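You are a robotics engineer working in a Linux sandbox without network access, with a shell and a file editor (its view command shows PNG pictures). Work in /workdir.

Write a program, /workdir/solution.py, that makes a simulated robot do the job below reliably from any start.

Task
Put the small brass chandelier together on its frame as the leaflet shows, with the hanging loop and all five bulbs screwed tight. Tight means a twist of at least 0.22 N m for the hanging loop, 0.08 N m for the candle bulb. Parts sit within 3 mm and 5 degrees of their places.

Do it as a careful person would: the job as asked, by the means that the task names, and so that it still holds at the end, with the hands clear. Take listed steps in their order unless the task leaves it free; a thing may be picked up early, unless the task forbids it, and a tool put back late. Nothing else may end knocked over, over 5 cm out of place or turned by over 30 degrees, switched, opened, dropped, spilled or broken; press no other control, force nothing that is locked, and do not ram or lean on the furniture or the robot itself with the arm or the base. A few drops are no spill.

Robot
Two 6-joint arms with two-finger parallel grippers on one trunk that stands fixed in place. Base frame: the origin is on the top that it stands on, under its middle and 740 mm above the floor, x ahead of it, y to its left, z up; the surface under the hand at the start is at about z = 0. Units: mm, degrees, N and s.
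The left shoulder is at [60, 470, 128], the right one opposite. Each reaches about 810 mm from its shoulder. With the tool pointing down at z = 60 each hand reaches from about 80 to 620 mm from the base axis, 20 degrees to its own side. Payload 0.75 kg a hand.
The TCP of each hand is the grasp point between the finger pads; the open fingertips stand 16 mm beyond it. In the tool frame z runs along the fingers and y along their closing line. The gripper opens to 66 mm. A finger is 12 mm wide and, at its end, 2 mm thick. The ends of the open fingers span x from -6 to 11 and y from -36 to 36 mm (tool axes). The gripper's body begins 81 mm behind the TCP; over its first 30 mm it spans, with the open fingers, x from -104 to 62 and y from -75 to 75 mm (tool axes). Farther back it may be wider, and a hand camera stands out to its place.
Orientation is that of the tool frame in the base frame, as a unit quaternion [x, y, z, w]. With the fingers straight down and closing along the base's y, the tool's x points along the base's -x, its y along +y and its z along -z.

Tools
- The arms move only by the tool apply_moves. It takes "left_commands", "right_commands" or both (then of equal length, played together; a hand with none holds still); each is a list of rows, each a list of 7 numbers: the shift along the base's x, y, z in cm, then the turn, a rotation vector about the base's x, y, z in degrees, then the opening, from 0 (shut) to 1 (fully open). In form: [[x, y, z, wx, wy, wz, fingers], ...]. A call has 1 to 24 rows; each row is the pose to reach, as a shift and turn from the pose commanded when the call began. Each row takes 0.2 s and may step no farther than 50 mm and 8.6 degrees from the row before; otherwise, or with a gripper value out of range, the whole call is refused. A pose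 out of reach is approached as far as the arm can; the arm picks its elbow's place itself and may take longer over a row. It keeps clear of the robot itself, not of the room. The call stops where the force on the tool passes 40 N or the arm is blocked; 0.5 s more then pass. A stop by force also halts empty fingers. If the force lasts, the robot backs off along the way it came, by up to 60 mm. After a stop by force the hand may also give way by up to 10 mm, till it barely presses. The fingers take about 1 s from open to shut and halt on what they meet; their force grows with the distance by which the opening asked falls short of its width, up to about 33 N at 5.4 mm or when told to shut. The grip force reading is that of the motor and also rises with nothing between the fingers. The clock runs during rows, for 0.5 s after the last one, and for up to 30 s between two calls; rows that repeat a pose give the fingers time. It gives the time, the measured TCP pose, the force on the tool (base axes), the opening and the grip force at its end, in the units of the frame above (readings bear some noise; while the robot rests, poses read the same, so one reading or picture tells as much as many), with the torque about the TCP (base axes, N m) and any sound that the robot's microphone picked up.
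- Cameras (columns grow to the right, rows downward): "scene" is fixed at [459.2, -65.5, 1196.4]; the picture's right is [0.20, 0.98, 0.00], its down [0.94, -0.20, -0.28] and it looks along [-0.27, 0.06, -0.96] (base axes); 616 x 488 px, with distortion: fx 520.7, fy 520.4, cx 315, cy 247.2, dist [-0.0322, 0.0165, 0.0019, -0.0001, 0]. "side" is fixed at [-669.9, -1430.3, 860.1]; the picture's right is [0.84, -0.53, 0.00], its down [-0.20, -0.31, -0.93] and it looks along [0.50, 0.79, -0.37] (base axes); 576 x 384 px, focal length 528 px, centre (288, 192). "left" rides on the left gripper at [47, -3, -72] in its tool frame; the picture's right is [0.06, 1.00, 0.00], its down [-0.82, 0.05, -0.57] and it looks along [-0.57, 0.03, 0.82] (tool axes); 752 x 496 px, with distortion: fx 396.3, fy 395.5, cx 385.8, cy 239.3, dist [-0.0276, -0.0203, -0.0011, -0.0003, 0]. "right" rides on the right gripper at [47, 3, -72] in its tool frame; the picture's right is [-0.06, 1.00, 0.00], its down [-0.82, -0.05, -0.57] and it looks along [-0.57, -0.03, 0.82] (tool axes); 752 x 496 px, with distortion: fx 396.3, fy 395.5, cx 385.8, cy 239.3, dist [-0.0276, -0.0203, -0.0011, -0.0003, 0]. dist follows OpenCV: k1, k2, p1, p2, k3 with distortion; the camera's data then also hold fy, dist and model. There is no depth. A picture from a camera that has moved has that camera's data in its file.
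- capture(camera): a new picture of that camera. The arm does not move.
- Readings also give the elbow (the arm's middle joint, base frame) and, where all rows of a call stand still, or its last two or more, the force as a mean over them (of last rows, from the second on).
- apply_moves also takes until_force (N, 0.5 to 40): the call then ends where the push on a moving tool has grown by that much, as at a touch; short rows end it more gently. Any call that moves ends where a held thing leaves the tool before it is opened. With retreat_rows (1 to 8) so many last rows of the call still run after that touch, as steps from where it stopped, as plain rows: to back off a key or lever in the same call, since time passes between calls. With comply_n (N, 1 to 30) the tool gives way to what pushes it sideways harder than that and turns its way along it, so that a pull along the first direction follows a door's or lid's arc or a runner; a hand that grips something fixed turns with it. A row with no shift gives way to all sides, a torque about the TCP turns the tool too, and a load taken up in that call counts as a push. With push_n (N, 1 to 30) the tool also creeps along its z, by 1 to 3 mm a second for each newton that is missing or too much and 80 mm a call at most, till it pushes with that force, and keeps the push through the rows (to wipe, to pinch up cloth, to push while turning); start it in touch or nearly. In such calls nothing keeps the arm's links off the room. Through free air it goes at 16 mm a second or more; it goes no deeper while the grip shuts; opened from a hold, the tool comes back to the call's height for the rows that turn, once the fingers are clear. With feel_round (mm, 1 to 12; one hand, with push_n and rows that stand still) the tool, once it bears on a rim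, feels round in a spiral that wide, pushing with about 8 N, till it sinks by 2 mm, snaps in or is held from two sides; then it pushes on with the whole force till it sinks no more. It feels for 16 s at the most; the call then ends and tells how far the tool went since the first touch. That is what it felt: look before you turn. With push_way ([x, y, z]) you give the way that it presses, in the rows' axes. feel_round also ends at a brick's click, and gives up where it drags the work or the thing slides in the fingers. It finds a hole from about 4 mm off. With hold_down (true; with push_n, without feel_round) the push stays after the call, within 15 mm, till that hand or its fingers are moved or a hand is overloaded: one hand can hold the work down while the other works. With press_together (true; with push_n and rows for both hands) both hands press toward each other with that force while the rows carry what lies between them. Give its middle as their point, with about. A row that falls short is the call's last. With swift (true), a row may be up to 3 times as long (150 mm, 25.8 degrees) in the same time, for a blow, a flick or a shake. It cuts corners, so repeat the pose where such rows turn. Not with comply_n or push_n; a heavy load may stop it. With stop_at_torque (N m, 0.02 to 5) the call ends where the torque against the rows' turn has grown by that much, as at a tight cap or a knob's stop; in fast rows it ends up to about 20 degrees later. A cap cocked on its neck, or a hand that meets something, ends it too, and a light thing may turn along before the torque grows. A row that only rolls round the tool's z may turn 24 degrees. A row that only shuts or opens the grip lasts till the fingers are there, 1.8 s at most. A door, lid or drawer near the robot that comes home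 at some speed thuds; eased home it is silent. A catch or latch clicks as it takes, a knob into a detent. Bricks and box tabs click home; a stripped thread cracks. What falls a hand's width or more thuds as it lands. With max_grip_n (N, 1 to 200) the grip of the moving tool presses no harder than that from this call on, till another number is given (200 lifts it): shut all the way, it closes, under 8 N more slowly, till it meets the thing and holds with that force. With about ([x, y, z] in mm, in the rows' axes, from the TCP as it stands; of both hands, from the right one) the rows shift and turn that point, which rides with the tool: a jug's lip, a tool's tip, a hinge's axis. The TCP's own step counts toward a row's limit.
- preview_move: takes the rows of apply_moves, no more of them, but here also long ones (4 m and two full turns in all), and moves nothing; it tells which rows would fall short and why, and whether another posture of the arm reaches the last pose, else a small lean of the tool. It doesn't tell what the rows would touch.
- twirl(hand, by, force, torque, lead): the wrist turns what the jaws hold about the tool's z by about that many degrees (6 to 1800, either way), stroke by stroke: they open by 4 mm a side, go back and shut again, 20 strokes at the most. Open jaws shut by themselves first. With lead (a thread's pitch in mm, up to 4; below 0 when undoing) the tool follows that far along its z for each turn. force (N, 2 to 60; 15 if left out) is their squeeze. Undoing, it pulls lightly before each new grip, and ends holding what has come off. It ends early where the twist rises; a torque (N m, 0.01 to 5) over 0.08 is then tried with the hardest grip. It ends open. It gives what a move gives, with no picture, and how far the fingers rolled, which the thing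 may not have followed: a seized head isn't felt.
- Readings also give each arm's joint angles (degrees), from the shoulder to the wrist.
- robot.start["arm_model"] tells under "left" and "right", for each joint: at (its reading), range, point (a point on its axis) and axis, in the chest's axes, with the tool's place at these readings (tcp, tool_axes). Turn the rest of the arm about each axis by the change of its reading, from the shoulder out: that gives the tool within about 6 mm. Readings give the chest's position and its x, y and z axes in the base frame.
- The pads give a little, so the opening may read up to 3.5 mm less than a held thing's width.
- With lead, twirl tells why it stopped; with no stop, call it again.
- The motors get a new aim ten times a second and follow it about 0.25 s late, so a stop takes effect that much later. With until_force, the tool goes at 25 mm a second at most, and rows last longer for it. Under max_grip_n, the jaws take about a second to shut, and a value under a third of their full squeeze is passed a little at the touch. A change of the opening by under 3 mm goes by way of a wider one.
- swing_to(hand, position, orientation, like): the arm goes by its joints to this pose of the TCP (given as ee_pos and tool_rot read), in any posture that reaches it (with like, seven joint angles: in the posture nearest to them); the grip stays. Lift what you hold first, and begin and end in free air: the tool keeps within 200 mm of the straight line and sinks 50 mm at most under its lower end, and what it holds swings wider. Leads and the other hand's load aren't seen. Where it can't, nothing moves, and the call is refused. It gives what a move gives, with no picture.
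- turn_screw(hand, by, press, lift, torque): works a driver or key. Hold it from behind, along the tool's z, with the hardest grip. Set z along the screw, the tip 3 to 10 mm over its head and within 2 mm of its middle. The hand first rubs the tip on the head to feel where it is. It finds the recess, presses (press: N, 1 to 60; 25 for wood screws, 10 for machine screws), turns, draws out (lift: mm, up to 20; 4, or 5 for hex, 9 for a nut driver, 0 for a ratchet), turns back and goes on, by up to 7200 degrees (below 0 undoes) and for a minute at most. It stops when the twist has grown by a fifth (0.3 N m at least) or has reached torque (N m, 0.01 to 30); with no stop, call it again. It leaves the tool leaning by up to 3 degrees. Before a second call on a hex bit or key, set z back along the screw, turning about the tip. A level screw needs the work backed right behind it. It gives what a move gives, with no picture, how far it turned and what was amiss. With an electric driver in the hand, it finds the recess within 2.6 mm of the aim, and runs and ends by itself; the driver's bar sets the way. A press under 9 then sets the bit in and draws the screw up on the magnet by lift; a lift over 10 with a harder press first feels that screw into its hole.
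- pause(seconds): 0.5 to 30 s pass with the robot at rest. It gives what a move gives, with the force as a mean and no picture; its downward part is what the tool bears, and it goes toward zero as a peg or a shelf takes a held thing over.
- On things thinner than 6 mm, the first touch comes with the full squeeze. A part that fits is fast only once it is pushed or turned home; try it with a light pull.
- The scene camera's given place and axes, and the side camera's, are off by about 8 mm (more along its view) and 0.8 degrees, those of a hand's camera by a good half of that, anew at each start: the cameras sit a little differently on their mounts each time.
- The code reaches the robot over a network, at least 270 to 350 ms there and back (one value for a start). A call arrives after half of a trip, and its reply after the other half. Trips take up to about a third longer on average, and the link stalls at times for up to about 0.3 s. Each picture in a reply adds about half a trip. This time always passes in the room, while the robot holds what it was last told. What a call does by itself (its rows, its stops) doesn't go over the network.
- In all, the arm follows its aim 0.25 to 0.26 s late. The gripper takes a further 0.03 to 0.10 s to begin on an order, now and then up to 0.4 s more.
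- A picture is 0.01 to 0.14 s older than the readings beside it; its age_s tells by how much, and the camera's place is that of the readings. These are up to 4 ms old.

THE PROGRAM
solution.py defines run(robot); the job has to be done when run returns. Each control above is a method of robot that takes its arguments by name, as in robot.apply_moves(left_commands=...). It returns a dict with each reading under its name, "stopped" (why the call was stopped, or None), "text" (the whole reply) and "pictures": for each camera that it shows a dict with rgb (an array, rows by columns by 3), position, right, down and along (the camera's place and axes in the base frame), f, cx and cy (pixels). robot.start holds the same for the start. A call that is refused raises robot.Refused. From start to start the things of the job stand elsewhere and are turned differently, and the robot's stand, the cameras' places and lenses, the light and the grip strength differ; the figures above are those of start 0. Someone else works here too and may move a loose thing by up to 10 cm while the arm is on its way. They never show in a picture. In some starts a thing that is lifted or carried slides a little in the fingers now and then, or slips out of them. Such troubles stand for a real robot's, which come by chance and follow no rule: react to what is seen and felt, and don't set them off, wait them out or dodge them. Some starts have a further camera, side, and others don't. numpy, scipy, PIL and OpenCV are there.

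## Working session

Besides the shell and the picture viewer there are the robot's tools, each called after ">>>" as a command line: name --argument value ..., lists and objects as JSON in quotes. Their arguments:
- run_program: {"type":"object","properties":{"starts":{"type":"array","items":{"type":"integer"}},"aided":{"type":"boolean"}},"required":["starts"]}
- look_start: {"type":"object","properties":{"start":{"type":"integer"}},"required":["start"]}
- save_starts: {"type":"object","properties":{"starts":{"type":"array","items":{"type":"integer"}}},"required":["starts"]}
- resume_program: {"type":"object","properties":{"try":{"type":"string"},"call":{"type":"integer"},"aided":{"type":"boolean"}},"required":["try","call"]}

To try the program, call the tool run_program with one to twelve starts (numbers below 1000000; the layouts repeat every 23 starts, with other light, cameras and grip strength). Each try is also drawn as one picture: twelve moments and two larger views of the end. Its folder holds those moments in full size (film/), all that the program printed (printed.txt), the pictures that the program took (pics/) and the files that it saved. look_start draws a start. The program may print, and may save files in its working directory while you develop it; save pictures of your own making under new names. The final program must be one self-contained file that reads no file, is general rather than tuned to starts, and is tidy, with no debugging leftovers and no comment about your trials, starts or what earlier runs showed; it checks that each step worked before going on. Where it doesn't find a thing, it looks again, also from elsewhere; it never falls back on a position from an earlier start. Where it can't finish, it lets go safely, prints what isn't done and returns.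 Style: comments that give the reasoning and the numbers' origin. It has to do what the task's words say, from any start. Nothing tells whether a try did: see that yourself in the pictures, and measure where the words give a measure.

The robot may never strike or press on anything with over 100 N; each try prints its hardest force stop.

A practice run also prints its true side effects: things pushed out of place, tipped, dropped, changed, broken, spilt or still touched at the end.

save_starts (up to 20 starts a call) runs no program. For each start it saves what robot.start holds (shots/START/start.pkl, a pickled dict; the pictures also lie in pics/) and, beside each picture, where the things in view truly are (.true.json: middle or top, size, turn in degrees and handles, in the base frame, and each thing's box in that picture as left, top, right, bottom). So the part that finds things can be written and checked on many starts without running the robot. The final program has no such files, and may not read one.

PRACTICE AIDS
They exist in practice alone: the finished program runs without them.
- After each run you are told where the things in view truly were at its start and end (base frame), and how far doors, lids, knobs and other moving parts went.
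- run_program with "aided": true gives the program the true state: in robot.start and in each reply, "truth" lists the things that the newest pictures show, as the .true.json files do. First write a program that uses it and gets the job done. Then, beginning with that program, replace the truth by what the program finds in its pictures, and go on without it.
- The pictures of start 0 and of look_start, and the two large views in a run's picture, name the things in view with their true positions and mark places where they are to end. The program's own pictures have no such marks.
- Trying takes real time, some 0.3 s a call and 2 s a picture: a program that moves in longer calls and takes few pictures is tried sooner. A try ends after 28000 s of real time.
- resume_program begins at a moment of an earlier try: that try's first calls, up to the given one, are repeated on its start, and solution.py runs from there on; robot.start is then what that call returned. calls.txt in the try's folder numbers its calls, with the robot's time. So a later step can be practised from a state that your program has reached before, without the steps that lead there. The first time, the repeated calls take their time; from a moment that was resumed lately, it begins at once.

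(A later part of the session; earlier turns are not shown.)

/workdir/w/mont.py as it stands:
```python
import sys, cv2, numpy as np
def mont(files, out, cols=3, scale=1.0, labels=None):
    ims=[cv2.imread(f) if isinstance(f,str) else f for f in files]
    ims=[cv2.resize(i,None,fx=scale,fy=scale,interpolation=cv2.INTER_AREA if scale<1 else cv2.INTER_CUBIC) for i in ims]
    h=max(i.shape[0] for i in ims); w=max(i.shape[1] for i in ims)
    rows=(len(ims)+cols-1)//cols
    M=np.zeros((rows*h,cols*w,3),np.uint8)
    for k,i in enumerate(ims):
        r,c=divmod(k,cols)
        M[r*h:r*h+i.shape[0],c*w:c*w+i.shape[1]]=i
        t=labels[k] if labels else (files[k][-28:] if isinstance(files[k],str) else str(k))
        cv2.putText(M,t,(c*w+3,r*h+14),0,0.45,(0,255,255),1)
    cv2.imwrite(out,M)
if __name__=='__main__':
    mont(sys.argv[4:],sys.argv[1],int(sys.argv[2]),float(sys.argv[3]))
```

```bash
cd /workdir; ls; ls w runs; cat w/explib.py; cat w/err1.py; cat w/ba3.py
```

```text
pics
runs
shots
solution.py
start0
w
runs:
003_start0
004_start19
005_start0
006_start16
007_start14
007_start9

w:
P1.pkl
P2.pkl
P_007_start14.pkl
P_007_start9.pkl
a.png
b.png
ba0.py
ba1.py
ba2.py
ba3.py
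ba4.py
c.png
err1.py
explib.py
fk0.py
frames.pkl
frames.py
mont.py
o1.txt
o2.txt
rect.py
rect2.py
t.py
vis.py
import numpy as np, pickle, time
from scipy.spatial.transform import Rotation as Rot
R0=np.diag([-1.,1,-1])
def ori(yaw,pitch=0,roll=0):
    return Rot.from_euler('ZYX',[yaw,-pitch,roll],degrees=True).as_matrix()@R0
class Ex:
    def __init__(s,robot):
        s.robot=robot; s.r=robot.start; s.log=[]; s.n=0
        s.cmd={h:s.pose(h) for h in('left','right')}
        s.grip={h:min(1,s.r[h+'_grip_width']/66) for h in('left','right')}
        s.log.append(dict(kind='start',r={k:v for k,v in s.r.items() if k!='pictures'}))
    def pose(s,h):
        return np.array(s.r[h+'_ee_pos']),Rot.from_quat(s.r[h+'_tool_rot']).as_matrix()
    def call(s,name,**kw):
        r=getattr(s.robot,name)(**kw); s.n+=1
        if 'left_ee_pos' in r: s.r=r
        s.log.append(dict(kind=name,n=s.n,kw=kw,cmd=dict(s.cmd),r={k:v for k,v in r.items() if k!='pictures'},state={k:v for k,v in s.r.items() if k not in('pictures','text','truth')}))
        if r['stopped']: print('STOP',s.n,r['stopped'])
        return r
    def go(s,h,p,R=None,g=None,step=45,hold=1,**kw):
        p0,Ra=s.cmd[h]
        if R is None: R=Ra
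        if g is not None: s.grip[h]=g
        d=np.array(p,float)-p0; w=np.degrees(Rot.from_matrix(R@Ra.T).as_rotvec())
        n=int(max(1,np.ceil(np.linalg.norm(d)/step),np.ceil(np.linalg.norm(w)/8)))
        k=int(np.ceil(n/(24-hold))); m=int(np.ceil(n/k))
        for j in range(k):
            rows=[[*(d/k*i/m/10),*(w/k*i/m),s.grip[h]] for i in range(1,m+1)]
            rows=[[float(x) for x in r] for r in rows+[rows[-1]]*hold]
            s.cmd[h]=(p0+d*(j+1)/k,Rot.from_rotvec(np.radians(w)*(j+1)/k).as_matrix()@Ra)
            r=s.call('apply_moves',**{h+'_commands':rows},**kw)
        return r
    def err(s,h):
        p,R=s.pose(h); pc,Rc=s.cmd[h]
        return np.round(p-pc,1),np.round(np.degrees(Rot.from_matrix(R@Rc.T).as_rotvec()),1)
    def snap(s,c): return s.call('capture',camera=c)
    def save(s): pickle.dump(s.log,open('log.pkl','wb'))
def rx(a): c,s=np.cos(a),np.sin(a); return np.array([[1,0,0],[0,c,-s],[0,s,c]])
def ry(a): c,s=np.cos(a),np.sin(a); return np.array([[c,0,s],[0,1,0],[-s,0,c]])
def rz(a): c,s=np.cos(a),np.sin(a); return np.array([[c,-s,0],[s,c,0],[0,0,1]])
def ik(h,p,R):
    sg=-1 if h=='left' else 1
    S=np.array([60,-470*sg,128.]); w=np.array(p)-199.8*R[:,2]-S
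    a1=np.arctan2(w[1],w[0]); r=np.hypot(w[0],w[1]); d=np.hypot(r,w[2]); L1=np.hypot(59.5,300); L2=300
    if d>L1+L2: return None
    b=np.arctan2(59.5,300)
    g=np.arccos((d*d-L1*L1-L2*L2)/(2*L1*L2))
    a2=np.arctan2(r,w[2])-np.arctan2(L2*np.sin(g),L1+L2*np.cos(g))-b; a3=g+b
    M=(rz(a1)@ry(a2+a3)).T@R
    a5=np.arccos(M[2,2]); a4=np.arctan2(M[1,2],M[0,2]); a6=np.arctan2(M[2,1],-M[2,0])
    return np.degrees([sg*a1,a2,a3,sg*a4,a5,sg*a6]).round(1)
CAM={'left':np.array([47,-3,-72.]),'right':np.array([47,3,-72.])}
def lookpose(h,target,yaw,elev,dist):
    """camera looks at target from dist, elev below horizontal"""
    R=ori(yaw,55-elev); al=R@np.array([-0.57,0,0.82])
    return np.array(target)-dist*al-R@CAM[h],R
def goto(e,h,p,R=None,g=None,fix=0,**kw):
    if R is None: R=e.cmd[h][1]
    q=ik(h,p,R)
    if q is None or q[4]>123 or q[2]>175 or q[2]<15: print('IK?',h,p,q)
    r=e.go(h,p,R,g=g,**kw)
    if 'out of reach' in r['text'] or r['stopped']:
        print('SHORT',e.n,[l for l in r['text'].split('\n') if 'reach' in l]); e.cmd[h]=e.pose(h)
    for i in range(fix):
        pp,RR=e.pose(h); pc,Rc=e.cmd[h]
        r=e.go(h,pc+(p-pp),R@RR.T@Rc); e.cmd[h]=(e.cmd[h][0],e.cmd[h][1])
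    return r
def grip(e,h,g,**kw):
    e.grip[h]=g
    r=e.call('apply_moves',**{h+'_commands':[[0,0,0,0,0,0,g]]},**kw)
    print('grip',h,r[h+'_grip_width'],r[h+'_grasp_force'],r[h+'_ee_pos'])
    return r
from ba3 import *
from scipy.optimize import least_squares
P,st,cv=pickle.load(open('w/P2.pkl','rb'))
def rx(a): c,s=np.cos(a),np.sin(a); return np.array([[1,0,0],[0,c,-s],[0,s,c]])
def ry(a): c,s=np.cos(a),np.sin(a); return np.array([[c,0,s],[0,1,0],[-s,0,c]])
def q6(h,q): 
    sg=-1 if h=='left' else 1; q=np.radians(q); return np.array([sg*q[0],q[1],q[3],sg*q[4],q[5],sg*q[6]])
def fk(h,q):
    S=np.array([60,470 if h=='left' else -470,128.]); R1=rz(q[0]); R2=R1@ry(q[1]); E=S+R2@[59.5,0,300]; R3=R2@ry(q[2]); W=E+R3@[0,0,300]
    R4=R3@rz(q[3]); R5=R4@ry(q[4]); R6=R5@rz(q[5]); T=W+R6@[0,0,199.8]
    ax=np.array([R1[:,2],R2[:,1],R3[:,1],R4[:,2],R5[:,1],R6[:,2]]); pt=np.array([S,S,E,W,W,W])
    return T,R6,ax,pt
def grav(h,q):
    T,R,ax,pt=fk(h,q); S,E,W=pt[1],pt[2],pt[3]
    M=[(0.79,S+(E-S)*.68,1),(0.74,E+(W-E)*.55,2),(0.115,W+R[:,2]*45,4),(0.7,W+R@[-8,0,95],5)]
    t=np.zeros(6)
    for m,c,l in M:
        for j in range(l+1): t[j]+=np.cross(c-pt[j],[0,0,-9.81*m])@ax[j]/1000
    return t
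def data(run,h):
    D=[]
    for f,s,prev in captures(run):
        k=('cam',(run,f))
        if k in P and f.endswith(h) and st[k[1]][1]>0.75:
            c=json.load(open(f'runs/{run}/pics/{f}.json')); U,_,V=np.linalg.svd(np.array([c['right'],c['down'],c['along']]).T); Rr=U@V; Cr=np.array(c['position'])
            d=P[k]; D.append(dict(f=f,q=q6(h,s[h+'_joint angles']),qp=q6(h,prev[h+'_joint angles']),Rr=Rr,Cr=Cr,d=d,cv=cv[k],F=np.array(s[h+'_wrist_force']),M=np.array(s[h+'_moment']),p=np.array(s[h+'_ee_pos']),R=Rot.from_quat(s[h+'_tool_rot']).as_matrix()))
    return D
def design(h,e,terms):
    T,R,ax,pt=fk(h,e['q']); C=e['Cr']
    J=np.vstack([np.cross(ax,C-pt).T*np.pi/180,ax.T]); cols=[];names=[]
    M=np.zeros((6,6)); M[:3,:3]=R; M[3:,3:]=R; cols+=list(M.T); names+=['mx','my','mz','mrx','mry','mrz']
    cols+=list(J.T[:5]); names+=[f'o{i+1}' for i in range(5)]
    g=grav(h,e['q'])
    if 'g' in terms: cols+=list((J*g).T[1:]); names+=[f'g{i+1}' for i in range(1,6)]
    if 's' in terms: cols+=list((J*np.tanh(g/0.03)).T[3:]); names+=[f'sg{i+1}' for i in range(3,6)]
    if 'b' in terms: cols+=list((J*np.sign(e['q']-e['qp'])).T); names+=[f'b{i+1}' for i in range(6)]
    if 'l' in terms: cols+=list((J*e['q']).T); names+=[f'l{i+1}' for i in range(6)]
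    if 'c' in terms: cols+=list((J*np.sin(e['q'])).T)+list((J*np.cos(e['q'])).T); names+=[f'sin{i+1}' for i in range(6)]+[f'cos{i+1}' for i in range(6)]
    if 'B' in terms:
        S=pt[0]; cols+=[np.r_[v,0,0,0] for v in np.eye(3)]+[np.r_[np.cross(v,C-S)*np.pi/180,v] for v in np.eye(3)[:2]]; names+=['Bx','By','Bz','Brx','Bry']
    return np.array(cols).T,names,J
if __name__=='__main__':
  for run in('007_start9','007_start14'):
    for h in('left','right'):
        D=data(run,h); print('=====',run,h,len(D))
        for terms in('','g','gb','gs','gbs','gbsl','gbsc','gbsB'):
            A=np.vstack([design(h,e,terms)[0] for e in D]); names=design(h,D[0],terms)[1]; y=np.concatenate([e['d'] for e in D]); w=np.tile([1,1,1,4,4,4.],len(D))
            x=np.linalg.solve((A.T*w*w)@A+1e-2*np.eye(len(names)),(A.T*w*w)@y); r=(y-A@x).reshape(-1,6)
            print(terms,r.std(0), ' '.join(f'{n}={v:.2f}' for n,v in zip(names,x)) if terms in('g','gbs') else '')
from ba1 import *
import ba1
P1=pickle.load(open('w/P1.pkl','rb')); run=sys.argv[1]
def captures(run):
    L=pickle.load(open(f'runs/{run}/log.pkl','rb')); out=[]
    files=sorted(os.path.basename(f)[:-4] for f in glob.glob(f'runs/{run}/pics/*.png') if not os.path.basename(f).startswith('000'))
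    caps=[(i,e) for i,e in enumerate(L) if e['kind']=='capture']
    assert len(files)==len(caps),(len(files),len(caps))
    for f,(i,e) in zip(files,caps):
        assert f.split('_')[1]==e['kw']['camera']
        prev=[x for x in L[:i] if x['kind']!='capture']
        out.append((f,e['state'],prev[-2].get('state',prev[-2]['r']) if len(prev)>1 else None))
    return out
if __name__=='__main__':
    P={k:v for k,v in P1.items() if k[0]=='shape'}; P['frame',run]=np.array([350 if 'start9' in run else 300,10,0.]); cams={}
    for f,s,_ in captures(run):
        h=f.split('_')[1]
        if h in('left','right') and s[h+'_ee_pos'][2]<370:
            c=loadcam(f'runs/{run}/pics/{f}'); openmask(c,h); cams[run,f]=c; P['cam',(run,f)]=np.zeros(6)
    prior=prior_fn({k:v.copy() for k,v in P.items()})
    for name,c in cams.items(): coarse(P,c,name,name[0],50)
    for reach in(16,12,10,8,6,5,4,3): st,cv=solve(P,cams,lambda k:k[0] in('cam',),reach,prior)
    # frame position from the parts
    Q=dict(P)
    for j,t in enumerate(truth(int(run.split('start')[1]))):
        if t['name'] in NAMES: Q['part',run,NAMES[t['name']],j]=np.array(t['centre'][:2])
    T={k:v.copy() for k,v in Q.items() if k[0]=='part'}
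    pr=lambda k:([30,30],T[k])
    sub={n:c for n,c in cams.items() if st[n][1]>0.75}
    for reach in(6,4,3): solve(Q,sub,lambda k:k[0]=='part',reach,pr)
    for k in T: print(k,T[k],Q[k]-T[k])
    for k in P:
        if k[0]=='cam': print(k[1][1],P[k],st[k[1]][0],st[k[1]][1])
    pickle.dump((Q,T,st),open(f'w/P_{run}.pkl','wb'))
```

```bash
cd /workdir; cat w/vis.py; cat w/ba1.py; cat w/ba4.py; cat w/frames.py
```

```text
import numpy as np, cv2, json
from scipy.spatial.transform import Rotation as Rot
def rotv(w): return cv2.Rodrigues(np.asarray(w,float))[0]
def rvec(R): return Rot.from_matrix(R).as_rotvec()
def rz(a): c,s=np.cos(a),np.sin(a); return np.array([[c,-s,0],[s,c,0],[0,0,1]])
def unit(v): return v/np.maximum(np.linalg.norm(v,axis=-1,keepdims=True),1e-9)
class Cam:
    def __init__(s,c,rgb):
        s.f=np.array([c['f'],c.get('fy',c['f'])]); s.c=np.array([c['cx'],c['cy']]); s.k=np.array(c.get('dist',np.zeros(5)),float)
        U,_,V=np.linalg.svd(np.array([c['right'],c['down'],c['along']]).T); s.R=U@V; s.C=np.array(c['position'],float)
        s.R0=s.R.copy(); s.C0=s.C.copy(); s.rgb=rgb; s.h,s.w=rgb.shape[:2]
        g=np.sqrt(rgb.astype(np.float32)+4)*16
        g=cv2.GaussianBlur(g,(0,0),0.7)
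        r_,g_,b_=g[...,0],g[...,1],g[...,2]
        s.feat=np.dstack([(r_+g_+b_)/3,2.5*(r_-g_),1.5*(g_-b_)])
        s.mask=np.zeros((s.h,s.w),bool)
    def pix(s,x):
        u=x[...,:2]/np.maximum(x[...,2:],1e-3); r2=np.minimum((u*u).sum(-1,keepdims=True),2.0); k=s.k
        a,b=u[...,:1],u[...,1:]
        t=np.concatenate([2*k[2]*a*b+k[3]*(r2+2*a*a),k[2]*(r2+2*b*b)+2*k[3]*a*b],-1)
        return (u*(1+k[0]*r2+k[1]*r2*r2+k[4]*r2**3)+t)*s.f+s.c
    def proj(s,X): return s.pix((X-s.C)@s.R)
def loadcam(f):
    return Cam(json.load(open(f+'.json')),cv2.imread(f+'.png')[...,::-1].copy())
def lathe_contour(prof,crease,c,step):
    """prof (n,2) r,z running from the bottom's axis round the outside to the top's axis. returns seg,t,phi,tangent,normal"""
    d=np.diff(prof,axis=0); ln=np.hypot(*d.T); n=np.c_[d[:,1],-d[:,0]]/ln[:,None]
    rho=np.hypot(c[0],c[1]); pc=np.arctan2(c[1],c[0])
    off=n[:,0]*prof[:-1,0]+n[:,1]*(prof[:-1,1]-c[2])
    out=[]
    for i in range(len(d)):
        if abs(n[i,0])*rho>abs(off[i]) and n[i,0]>0:
            m=max(1,int(round(ln[i]/step))); t=(np.arange(m)+.5)/m
            for sg in(-1,1):
                ph=pc+sg*np.arccos(off[i]/(n[i,0]*rho))
                out.append(np.c_[np.full(m,i),t,np.full(m,ph),np.tile([d[i,0]/ln[i],0,d[i,1]/ln[i],*n[i],0],(m,1))])
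        if i>0 and prof[i,0]>0.5:
            m=max(10,int(2*np.pi*prof[i,0]/step)); ph=np.arange(m)*2*np.pi/m
            fa=n[i-1,0]*rho*np.cos(ph)>off[i-1]; fb=n[i,0]*rho*np.cos(ph)>off[i]
            convex=d[i-1,0]*d[i,1]-d[i-1,1]*d[i,0]>0
            sil=(fa!=fb)&convex; cr=fa&fb&(i in crease); k=sil|cr; m=k.sum()
            nn=unit(n[i-1]+n[i])
            out.append(np.c_[np.full(m,i),np.zeros(m),pc+ph[k],np.tile([0,1,0,*nn],(m,1)),cr[k]])
    return np.vstack(out) if out else np.zeros((0,9))
def lathe_points(prof,K):
    i=K[:,0].astype(int); p=prof[i]+K[:,1:2]*(prof[i+1]-prof[i]); c,s=np.cos(K[:,2]),np.sin(K[:,2])
    X=np.c_[p[:,0]*c,p[:,0]*s,p[:,1]]
    T=np.c_[K[:,3]*c-K[:,4]*s,K[:,3]*s+K[:,4]*c,K[:,5]]
    N=np.c_[K[:,6]*c,K[:,6]*s,K[:,7]]
    return X,T,N
def lathe_hides(prof,X,c,margin=0.0):
    top=np.argmax(prof[:,1]); o=prof[:top+1]; z=np.maximum.accumulate(o[:,1])+1e-6*np.arange(len(o)); r=o[:,0]
    D=c-X; L=np.linalg.norm(D,axis=1); D=D/L[:,None]
    a=D[:,0]**2+D[:,1]**2+1e-9; b=X[:,0]*D[:,0]+X[:,1]*D[:,1]; cc=X[:,0]**2+X[:,1]**2-(r.max()+margin)**2
    q=np.sqrt(np.maximum(b*b-a*cc,0)); dz=np.where(abs(D[:,2])<1e-6,1e-6,D[:,2])
    t1=(z[0]-X[:,2])/dz; t2=(z[-1]-X[:,2])/dz
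    lo=np.maximum(np.maximum((-b-q)/a,np.minimum(t1,t2)),0.5); hi=np.minimum(np.minimum((-b+q)/a,np.maximum(t1,t2)),L)
    k=np.flatnonzero(hi>lo); out=np.zeros(len(X),bool)
    if len(k):
        t=lo[k,None]+(hi-lo)[k,None]*np.linspace(0.02,0.98,20); P=X[k,None]+t[...,None]*D[k,None]
        out[k]=(np.hypot(P[...,0],P[...,1])<np.interp(P[...,2],z,r)+margin).any(1)
    return out
def edge_normals(cam,X,T,N):
    u=cam.proj(X); t=unit(cam.proj(X+0.2*T)-u); n=np.c_[t[:,1],-t[:,0]]
    sg=np.sign(((cam.proj(X+0.2*N)-u)*n).sum(1)); sg[sg==0]=1
    return u,n*sg[:,None]
def profiles(cam,u,n,reach,img=None):
    s=np.arange(-reach-1,reach+1.01,0.5); t=np.c_[-n[:,1],n[:,0]]
    img=cam.feat if img is None else img
    P=0
    for o in(-1.2,0,1.2):
        m=(u[:,None]+s[None,:,None]*n[:,None]+o*t[:,None]).astype(np.float32)
        P=P+cv2.remap(img,m[...,0],m[...,1],cv2.INTER_LINEAR,borderMode=cv2.BORDER_REPLICATE)/3
    return s,P
def find_edges(cam,u,n,reach):
    s,P=profiles(cam,u,n,reach)
    G=np.linalg.norm(P[:,2:]-P[:,:-2],axis=2); s=s[1:-1]
    a,b,c=G[:,:-2],G[:,1:-1],G[:,2:]; s=s[1:-1]
    pk=(b>=a)&(b>c); sc=np.where(pk,b*np.exp(-0.5*(s/(0.7*reach))**2),0)
    j=sc.argmax(1); i=np.arange(len(u))
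    d=s[j]+0.25*(a[i,j]-c[i,j])/np.minimum(a[i,j]-2*b[i,j]+c[i,j],-1e-6)
    return np.clip(d,-reach,reach),np.where(pk[i,j],b[i,j],0)
import sys,glob,pickle,os; sys.path.insert(0,'w')
from vis import *
from mont import mont
np.set_printoptions(precision=2,suppress=True,linewidth=200)
S0=dict(
 socket=[(0,85),(8.7,85),(8.7,143),(7.6,145),(6.2,145),(0,145)],
 cup=[(0,73),(9,73),(12.5,79),(13.5,85),(0,85)],
 dish=[(0,72),(10,72),(30.5,76),(30.5,77),(0,77)],
 stem=[(0,80),(5,80),(5,193),(4.2,195),(0,195)],
 hub=[(0,62),(29.5,62),(29.5,74),(20,78),(0,80)],
 ball=[(0,12),(15,16),(27,27),(32,42),(28,54),(20,60),(0,60)],
 base=[(0,0),(45,0),(45,4),(0,4)],
 column=[(0,0),(19.5,0),(19.5,0.5),(13.5,4),(11.8,9),(14,14),(20,22),(23,31),(21.5,39),(13.5,56),(10.3,67),(9.8,75),(10.6,80),(12.5,82),(5.3,82),(0,82)],
 crown=[(0,0),(13.5,0),(12,3),(12.3,8),(19,12),(25.8,15),(26.3,19.5),(22,22),(12,24),(5.3,24.3),(0,24.3)],
 sleeve=[(0,0),(12,0),(12,57),(9.5,57),(0,57)],
 bulb=[(0,0),(3,0),(6,3.5),(6,14),(9.3,14),(12.5,27),(16,36),(17,47),(15.8,58),(12.3,71),(7,83),(3,88),(0,88)],
 collar=[(0,0),(13,0),(12.6,6),(9.7,14.5),(7.5,18),(0,19)],
 arm=[(29,68),(42,82),(52,86),(68,85),(74,78),(87,35),(105,18),(122,14),(138,22),(147,42),(148,72)],
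 misc=[(148,4.3)])
S0={k:np.array(v,float) for k,v in S0.items()}
CREASE=dict(socket=[4],cup=[3],dish=[],stem=[],hub=[],ball=[],base=[],column=[13,14],crown=[9],sleeve=[2,3],bulb=[],collar=[])
NAMES={'brass column':'column','brass crown':'crown','candle sleeve':'sleeve','candle bulb':'bulb','hanging loop':'collar'}
def pieces(P,run):
    """list of (kind, origin fn deps)"""
    f=('frame',run); out=[]
    for k in('stem','hub','ball','base'): out.append((k,f,None))
    for i in range(5):
        for k in('socket','cup','dish','arm'): out.append((k,f,i))
    for key in P:
        if key[0]=='part' and key[1]==run: out.append((key[2],key,None))
    return out
def place(P,pc):
    k,key,i=pc; v=P[key]
    if key[0]=='part': return np.eye(3),np.array([v[0],v[1],8. if k=='bulb' else 0])
    if i is None: return np.eye(3),np.array([v[0],v[1],0])
    R=rz(np.radians(v[2]+180-72*i)); return R,np.array([v[0],v[1],0])+(0 if k=='arm' else R[:,0]*P['shape','misc'][0])
def prof(P,k): return P['shape',k].reshape(-1,2)
def tube_K(path,step):
    out=[]
    for i in range(len(path)-1):
        m=max(1,int(np.linalg.norm(path[i+1]-path[i])/step))
        for t in(np.arange(m)+.5)/m: out+=[(i,t,1),(i,t,-1)]
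    return np.array(out)
def points(P,pc,K,C):
    R,o=place(P,pc); p=prof(P,pc[0])
    if pc[0]=='arm':
        p=np.c_[p[:,0],np.zeros(len(p)),p[:,1]]@R.T+o; i=K[:,0].astype(int); T=unit(p[i+1]-p[i]); A=p[i]+K[:,1:2]*(p[i+1]-p[i])
        N=unit(np.cross(T,A-C))*K[:,2:3]; return A+N*P['shape','misc'][1],T,N
    X,T,N=lathe_points(p,K); return X@R.T+o,T@R.T,N@R.T
def contours(P,cam,run,px=5):
    pcs=pieces(P,run); out=[]
    for pc in pcs:
        R,o=place(P,pc); c=(cam.C-o)@R; p=prof(P,pc[0]); step=px*np.linalg.norm(c-[0,0,p[:,1].mean()])/cam.f[0]
        K=tube_K(p,step*1.5) if pc[0]=='arm' else lathe_contour(p,CREASE[pc[0]],c,step)
        if pc[0]=='column': K=K[(K[:,8]==0)|(K[:,0]>=13)]
        out.append(K)
    X,T,N=[np.vstack(a) for a in zip(*[points(P,pc,K,cam.C) for pc,K in zip(pcs,out)])]
    own=np.concatenate([np.full(len(K),j) for j,K in enumerate(out)])
    u,n=edge_normals(cam,X,T,N)
    ok=((X-cam.C)@cam.R[:,2]>20)&(u[:,0]>4)&(u[:,0]<cam.w-5)&(u[:,1]>4)&(u[:,1]<cam.h-5)
    ok[ok]=~cam.mask[u[ok,1].astype(int),u[ok,0].astype(int)]
    for j,pc in enumerate(pcs):
        R,o=place(P,pc); k=np.flatnonzero(ok)
        if pc[0]=='arm': continue
        h=lathe_hides(prof(P,pc[0]),(X[k]+0.3*N[k]-o)@R,(cam.C-o)@R); ok[k[h]]=False
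    return [(pc,K[ok[own==j]]) for j,(pc,K) in enumerate(zip(pcs,out)) if ok[own==j].any()]
def setpose(P,cam,name):
    d=P['cam',name]; cam.R=rotv(np.radians(d[3:]))@cam.R0; cam.C=cam.C0+d[:3]
def allpts(P,cam,cs):
    X,T,N=[np.vstack(a) for a in zip(*[points(P,pc,K,cam.C) for pc,K in cs])]
    return (X,)+edge_normals(cam,X,T,N)
def coarse(P,cam,name,run,rad=40):
    cs=contours(P,cam,run,6)
    if not cs: return
    X,u,n=allpts(P,cam,cs)
    F=cv2.GaussianBlur(cam.feat,(0,0),1.5); gx=cv2.Sobel(F,cv2.CV_32F,1,0)/8; gy=cv2.Sobel(F,cv2.CV_32F,0,1)/8
    a=(gx*gx-gy*gy).sum(2); b=2*(gx*gy).sum(2); m=np.hypot(a,b); w=1/(m+9); a=a*w*~cam.mask; b=b*w*~cam.mask
    a=cv2.GaussianBlur(a,(0,0),1.2); b=cv2.GaussianBlur(b,(0,0),1.2)
    best=(-1,None); cam_R=cam.R
    x=(X-cam.C)@cam.R; ca=n[:,0]**2-n[:,1]**2; cb=2*n[:,0]*n[:,1]
    A=np.pad(a,rad+40); B=np.pad(b,rad+40)
    for roll in(-4,-2,0,2,4):
      for sc in(0.96,1,1.04):
        uu=np.round(cam.pix(x@rz(np.radians(roll)).T*[sc,sc,1])).astype(int)+40; Sx=0
        for (i,j),p,q in zip(uu,ca,cb):
            if 0<=i<cam.w+79 and 0<=j<cam.h+79: Sx=Sx+p*A[j:j+2*rad+1:2,i:i+2*rad+1:2]+q*B[j:j+2*rad+1:2,i:i+2*rad+1:2]
        k=np.unravel_index(np.argmax(Sx),Sx.shape)
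        if Sx[k]>best[0]: best=(Sx[k],cam.pix(x@rz(np.radians(roll)).T*[sc,sc,1])+[2*k[1]-rad,2*k[0]-rad])
    from scipy.optimize import least_squares
    def f(d):
        P['cam',name]=d; setpose(P,cam,name); return np.r_[(cam.proj(X)-best[1]).ravel()/np.sqrt(len(X))*2,d[:3]/8,d[3:]/4]
    f(least_squares(f,P['cam',name].copy()).x)
    return best[0]/len(X)
def solve(P,cams,free,reach,prior,sig=0.7):
    keys=[k for k in P if free(k)]; off={}; n=0
    for k in keys: off[k]=n; n+=len(P[k])
    H=np.zeros((n,n)); g=np.zeros(n); stats={}
    for name,cam in cams.items():
        setpose(P,cam,name); cs=contours(P,cam,name[0]); rs=[]
        for pc,K in cs:
            X,T,N=points(P,pc,K,cam.C); u,nn=edge_normals(cam,X,T,N); d,st=find_edges(cam,u,nn,reach)
            w=np.clip((st-2)/8,0,1)/(1+(d/max(sig,reach/4))**2)**2*0.25; rs.append(d[st>4])
            G=np.stack([((cam.proj(X+e*0.1)-u)*nn).sum(1)*10 for e in np.eye(3)],1)
            J=[];I=[]
            if ('cam',name) in off: J.append(np.c_[-G,-np.cross(X-cam.C,G)*np.pi/180]); I+=list(off['cam',name]+np.arange(6))
            for key in(pc[1],('shape',pc[0]),('shape','misc')):
                if key in off and not(key[1]=='misc' and pc[2] is None):
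                    for j in range(len(P[key])):
                        P[key][j]+=0.01; J.append((((points(P,pc,K,cam.C)[0]-X)*G).sum(1)*100)[:,None]); P[key][j]-=0.01; I.append(off[key]+j)
            if J:
                J=np.hstack(J); H[np.ix_(I,I)]+=J.T@(J*w[:,None]); g[I]+=J.T@(w*d)
        rs=np.concatenate(rs) if rs else np.zeros(0); stats[name]=(len(rs),np.mean(abs(rs)<1).round(2),np.median(abs(rs)).round(2))
    for k in keys:
        W,m=prior(k); I=off[k]+np.arange(len(m)); W=np.diag(1/np.array(W,float)**2) if np.ndim(W)==1 else W
        H[np.ix_(I,I)]+=W; g[I]+=W@(m-P[k])
    x=np.linalg.solve(H,g)
    for k in keys: P[k]=P[k]+x[off[k]:off[k]+len(P[k])]
    for name,cam in cams.items(): setpose(P,cam,name)
    Cv=np.sqrt(np.diag(np.linalg.inv(H)))
    return stats,{k:Cv[off[k]:off[k]+len(P[k])] for k in keys}
def draw(P,cam,name,s=1):
    setpose(P,cam,name); im=cv2.resize((255*(cam.rgb[...,::-1]/255)**.7).astype(np.uint8),None,fx=s,fy=s,interpolation=cv2.INTER_CUBIC); cs=contours(P,cam,name[0],4)
    if cs:
        X,u,n=allpts(P,cam,cs); d,st=find_edges(cam,u,n,3)
        for p,dd,ss in zip(u,d,st): cv2.circle(im,tuple(np.round(((p+.5)*s-.5)*16).astype(int)),12,(0,255,0) if abs(dd)<0.8 and ss>3 else (0,0,255),-1,cv2.LINE_AA,4)
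    return im
def openmask(cam,hand):
    m=np.zeros((cam.h,cam.w),np.uint8); dy=10 if hand=='right' else 0
    cv2.fillPoly(m,[np.array([(0,215+3*dy),(235,150+dy),(275,150+dy),(280,215+dy),(175-dy*3,496),(0,496)]),np.array([(752,240-3*dy),(535,165-2*dy),(495,165-2*dy),(490,215-dy),(575+dy,496),(752,496)])],1)
    cam.mask=m>0
def truth(start):
    T={}
    for f in glob.glob(f'shots/{start%23}/pics/*.true.json'):
        for x in json.load(open(f))['things']: T[(x['name'],tuple(x['centre']))]=x
    return list(T.values())
def prior_fn(P0):
    def prior(k):
        if k[0]=='cam': return [15,15,15,5,5,5],np.zeros(6)
        if k[0]=='part': return [.3,.3],P0[k]
        if k[0]=='frame': return [30,30,10],P0[k]
        p=S0[k[1]]; 
        if k[1]=='misc': return [5,1],p.ravel()
        n=len(p); W=np.zeros((2*n,2*n)); d=np.diff(p,axis=0)
        for i in range(n):
            W[2*i,2*i]+=1e6 if p[i,0]==0 else 1/3**2; W[2*i+1,2*i+1]+=1e6 if p[i,1] in(0,57,88) else 1/6**2
        for i in range(n-1):
            for a in(0,1):
                w=1e4 if d[i,a]==0 else 1/(0.3+0.08*np.linalg.norm(d[i]))**2
                if a==0 and (p[i,0]==0 or p[i+1,0]==0): w=0
                I=[2*i+a,2*i+2+a]; W[np.ix_(I,I)]+=w*np.array([[1,-1],[-1,1]])
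        return W,p.ravel()
    return prior
if __name__=='__main__':
    P={('shape',k):v.ravel().copy() for k,v in S0.items()}; cams={}
    use={'005_start0':'000_left 000_right 003_left 005_left 008_left 010_left 013_left 015_left 018_left 020_left 022_left 051_right 053_right 056_right 058_right 060_right 063_right 065_right 068_right 070_right'.split(),
     '006_start16':'000_left 000_right 005_right 007_right 009_right 012_right 014_right'.split()}
    for run,L in use.items():
        P['frame',run]=np.array([299,5,-1.]) if '005' in run else np.array([299,0,-1.])
        for j,t in enumerate(truth(int(run.split('start')[1]))):
            if t['name'] in NAMES: P['part',run,NAMES[t['name']],j]=np.array(t['centre'][:2])
        for n in L:
            c=loadcam(f'runs/{run}/pics/{n}'); openmask(c,n[4:]); cams[run,n]=c; P['cam',(run,n)]=np.zeros(6)
    P0={k:v.copy() for k,v in P.items()}; prior=prior_fn(P0)
    for name,c in cams.items(): print(name,coarse(P,c,name,name[0]),P['cam',name])
    for reach in(12,10,8,6): solve(P,cams,lambda k:k[0] in('cam','frame'),reach,prior)
    for reach in(8,8,6,6,5,4,4,3,3,3): st,cv=solve(P,cams,lambda k:True,reach,prior)
    for k in P:
        if k[0]=='shape': print(k[1],prof(P,k[1]).round(1).tolist())
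        if k[0]=='frame': print(k,P[k])
        if k[0]=='cam': print(k[1],P[k],cv[k],st[k[1]])
    pickle.dump(P,open('w/P1.pkl','wb'))
    N=list(cams); N=[N[i] for i in(1,6,9,15,22,23,25,26)]
    mont([draw(P,cams[n],n,1.25) for n in N],'w/a.png',2,1,[str(n) for n in N])
from ba1 import *
P=pickle.load(open('w/P1.pkl','rb')); cams={}
P={k:v for k,v in P.items() if k[0]!='part'}
P['frame','005_start0']=np.array([300,10,0.]); P['frame','006_start16']=np.array([300,10,0.])
for k in P:
    if k[0]=='cam' and k[1][0]=='006_start16': P[k]=np.array([-6,2.,-5,1.5,-1.6,-1.4]) if 'right' in k[1][1] else np.array([-3.2,2,-.5,-.6,.2,.4])
for run in('007_start9','007_start14'):
    Q,T,st=pickle.load(open(f'w/P_{run}.pkl','rb'))
    for k,v in Q.items():
        if k[0]=='frame' or k[0]=='cam' and st[k[1]][1]>0.7: P[k]=v
for k in list(P):
    if k[0]=='frame':
        for j,t in enumerate(truth(int(k[1].split('start')[1]))):
            if t['name'] in NAMES: P['part',k[1],NAMES[t['name']],j]=np.array(t['centre'][:2])
    if k[0]=='cam':
        run,n=k[1]; c=loadcam(f'runs/{run}/pics/{n}'); openmask(c,n[4:]); c.rgb=None if len(cams)>30 else c.rgb; c.feat=c.feat.astype(np.float32); cams[k[1]]=c
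print(len(cams))
prior=prior_fn({k:v.copy() for k,v in P.items()})
sub={n:c for n,c in cams.items() if n[0]=='006_start16'}
for reach in(16,12,8,6,4): solve(P,sub,lambda k:k[0]=='cam' and k[1] in sub,reach,prior)
for reach in(4,3,3,2.5,2.5,2.5): st,cv=solve(P,cams,lambda k:k[0]!='frame',reach,prior)
for k in P:
    if k[0]=='shape': print(k[1],prof(P,k[1]).round(1).tolist())
print([ (n[1],st[n][1]) for n in sub], np.mean([s[1] for s in st.values()]))
pickle.dump((P,st,cv),open('w/P2.pkl','wb'))
from ba1 import *
P1=pickle.load(open('w/P1.pkl','rb')); out={}
ims=[]
for s in range(5,23):
    run=f's{s}'; P={k:v for k,v in P1.items() if k[0]=='shape'}
    c=loadcam(f'shots/{s}/pics/000_scene'); name=(run,'scene'); P['cam',name]=np.zeros(6)
    F=cv2.GaussianBlur(c.feat,(0,0),0.8); gx=cv2.Sobel(F,cv2.CV_32F,1,0)/8; gy=cv2.Sobel(F,cv2.CV_32F,0,1)/8
    a=(gx*gx-gy*gy).sum(2); b=2*(gx*gy).sum(2); m=np.hypot(a,b); w=1/(m+25); a=cv2.GaussianBlur(a*w,(0,0),.8); b=cv2.GaussianBlur(b*w,(0,0),.8)
    best=(-1,)
    for yaw in range(-6,7,6):
        P['frame',run]=np.array([320,0,yaw*1.]); X,u,n=allpts(P,c,contours(P,c,run,3)); ca=n[:,0]**2-n[:,1]**2; cb=2*n[:,0]*n[:,1]
        G=np.mgrid[-90:91:3,-90:91:3].reshape(2,-1).T; U=c.proj(X[None]+np.c_[G,0*G[:,0]][:,None]).astype(np.float32)
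        S=(cv2.remap(a,U[...,0],U[...,1],1)*ca+cv2.remap(b,U[...,0],U[...,1],1)*cb).mean(1)
        if S.max()>best[0]: best=(S.max(),np.r_[G[S.argmax()]+[320,0],yaw*1.])
    P['frame',run]=best[1].copy()
    Q={k:v for k,v in P.items()}
    for j,t in enumerate(truth(s)):
        if t['name'] in NAMES: Q['part',run,NAMES[t['name']],j]=np.array(t['centre'][:2])
    # camera from the true boxes
    from scipy.optimize import least_squares
    T=[t for t in json.load(open(f'shots/{s}/pics/000_scene.true.json'))['things'] if t['name'] in NAMES and 'box' in t]
    def f(d):
        Q['cam',name]=d; setpose(Q,c,name); return np.r_[(c.proj(np.array([t['centre'] for t in T]))-[(np.array(t['box'][:2])+t['box'][2:])/2-.5 for t in T]).ravel(),d[:3]/8,d[3:]/.8]
    u0=c.proj(np.r_[best[1][:2],80]); f(least_squares(f,np.zeros(6),loss='soft_l1').x)
    Q['frame',run][:2]=least_squares(lambda p:c.proj(np.r_[p,80])-u0,best[1][:2]).x
    pr=lambda k:([8,8,8,.8,.8,.8],np.zeros(6)) if k[0]=='cam' else ([30,30,10],Q[k].copy())
    for reach in(4,3,3,2,2): st,cv=solve(Q,{name:c},lambda k:k[0] in('cam','frame'),reach,pr)
    print(s,round(best[0],2),best[1],Q['frame',run],Q['cam',name],st[name][1],flush=True); out[s]=Q['frame',run]
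pickle.dump(out,open('w/frames.pkl','wb'))
```

```bash
cd /workdir; export OMP_NUM_THREADS=1 OPENBLAS_NUM_THREADS=1; sed -i "s/^P1=pickle.load(open('w\/P1.pkl','rb')); run=sys.argv\[1\]/P1=pickle.load(open('w\/P1.pkl','rb'))/; s/^if __name__=='__main__':/if __name__=='__main__':\n    run=sys.argv[1]/" w/ba3.py; python3 w/err1.py
```

```text
===== 007_start9 left 38
 [0.68 0.86 1.23 0.11 0.07 0.08] 
g [0.72 0.91 1.1  0.12 0.07 0.07] mx=-4.81 my=0.56 mz=2.02 mrx=0.52 mry=-0.36 mrz=2.17 o1=0.10 o2=0.31 o3=-1.44 o4=0.37 o5=0.39 g2=-0.02 g3=0.34 g4=0.11 g5=-0.45 g6=-2.20
gb [0.75 0.81 1.03 0.12 0.06 0.08] 
gs [0.7  0.9  1.1  0.12 0.08 0.07] 
gbs [0.73 0.8  1.03 0.12 0.07 0.08] mx=-4.65 my=0.44 mz=2.08 mrx=0.52 mry=-0.36 mrz=2.18 o1=0.12 o2=0.30 o3=-1.49 o4=0.36 o5=0.41 g2=-0.01 g3=0.34 g4=0.13 g5=-0.69 g6=0.11 sg4=-0.02 sg5=0.05 sg6=-0.07 b1=-0.06 b2=-0.00 b3=0.09 b4=-0.01 b5=0.06 b6=-0.03
gbsl [0.76 0.66 0.79 0.13 0.08 0.09] 
gbsc [0.74 0.7  0.7  0.12 0.08 0.07] 
gbsB [0.28 0.22 0.27 0.04 0.04 0.02] 
===== 007_start9 right 39
 [0.83 1.56 2.12 0.3  0.3  0.13] 
g [0.72 1.4  2.04 0.34 0.31 0.11] mx=2.25 my=5.19 mz=2.33 mrx=-0.37 mry=0.11 mrz=4.18 o1=-0.37 o2=-0.93 o3=2.01 o4=2.53 o5=-2.35 g2=-0.01 g3=-0.30 g4=1.46 g5=0.69 g6=0.12
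gb [0.8  1.33 2.04 0.34 0.3  0.1 ] 
gs [0.73 1.39 2.05 0.34 0.3  0.11] 
gbs [0.8  1.32 2.04 0.33 0.3  0.11] mx=2.08 my=5.07 mz=2.24 mrx=-0.35 mry=0.11 mrz=4.17 o1=-0.37 o2=-0.98 o3=1.94 o4=2.56 o5=-2.30 g2=-0.01 g3=-0.26 g4=1.57 g5=0.86 g6=0.05 sg4=0.01 sg5=-0.12 sg6=0.02 b1=0.05 b2=-0.02 b3=-0.04 b4=0.04 b5=-0.07 b6=0.04
gbsl [0.8  1.17 1.28 0.28 0.29 0.17] 
gbsc [0.57 1.01 1.44 0.27 0.25 0.18] 
gbsB [0.39 0.47 1.47 0.24 0.23 0.08] 
===== 007_start14 left 7
 [0.47 0.92 0.28 0.06 0.06 0.05] 
g [0.48 0.75 0.4  0.05 0.08 0.05] mx=4.19 my=5.47 mz=2.95 mrx=0.08 mry=-0.69 mrz=2.79 o1=0.42 o2=0.23 o3=-1.64 o4=-2.11 o5=0.46 g2=-0.03 g3=0.21 g4=1.79 g5=0.92 g6=0.21
gb [0.4  0.61 0.37 0.07 0.05 0.05] 
gs [0.51 0.75 0.4  0.04 0.07 0.05] 
gbs [0.43 0.6  0.35 0.07 0.05 0.04] mx=4.79 my=5.59 mz=1.74 mrx=-0.03 mry=-0.40 mrz=2.79 o1=0.43 o2=0.05 o3=-2.00 o4=-2.24 o5=0.15 g2=-0.01 g3=0.40 g4=0.31 g5=-0.18 g6=0.01 sg4=-0.07 sg5=-0.09 sg6=0.51 b1=0.01 b2=-0.13 b3=-0.17 b4=0.03 b5=-0.03 b6=-0.03
gbsl [0.25 0.23 0.17 0.06 0.06 0.04] 
gbsc [0.24 0.17 0.2  0.06 0.07 0.01] 
gbsB [0.17 0.19 0.14 0.02 0.03 0.03] 
===== 007_start14 right 39
 [0.64 1.2  0.93 0.14 0.1  0.1 ] 
g [0.64 1.23 0.88 0.14 0.1  0.08] mx=1.49 my=-0.36 mz=-5.96 mrx=0.09 mry=-0.06 mrz=1.60 o1=0.20 o2=0.09 o3=0.11 o4=-1.66 o5=0.72 g2=-0.01 g3=-0.04 g4=0.46 g5=0.18 g6=-5.87
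gb [0.63 1.18 0.86 0.13 0.1  0.09] 
gs [0.64 1.22 0.88 0.14 0.1  0.08] 
gbs [0.63 1.18 0.85 0.13 0.1  0.09] mx=1.61 my=-0.34 mz=-6.14 mrx=0.09 mry=-0.08 mrz=1.60 o1=0.20 o2=0.10 o3=0.21 o4=-1.67 o5=0.70 g2=-0.01 g3=-0.07 g4=0.31 g5=0.15 g6=-0.04 sg4=0.02 sg5=0.01 sg6=-0.28 b1=-0.07 b2=-0.01 b3=0.01 b4=-0.04 b5=-0.00 b6=-0.02
gbsl [0.55 0.78 0.72 0.11 0.11 0.13] 
gbsc [0.56 0.74 0.67 0.11 0.11 0.12] 
gbsB [0.19 0.22 0.17 0.03 0.03 0.02] 
```

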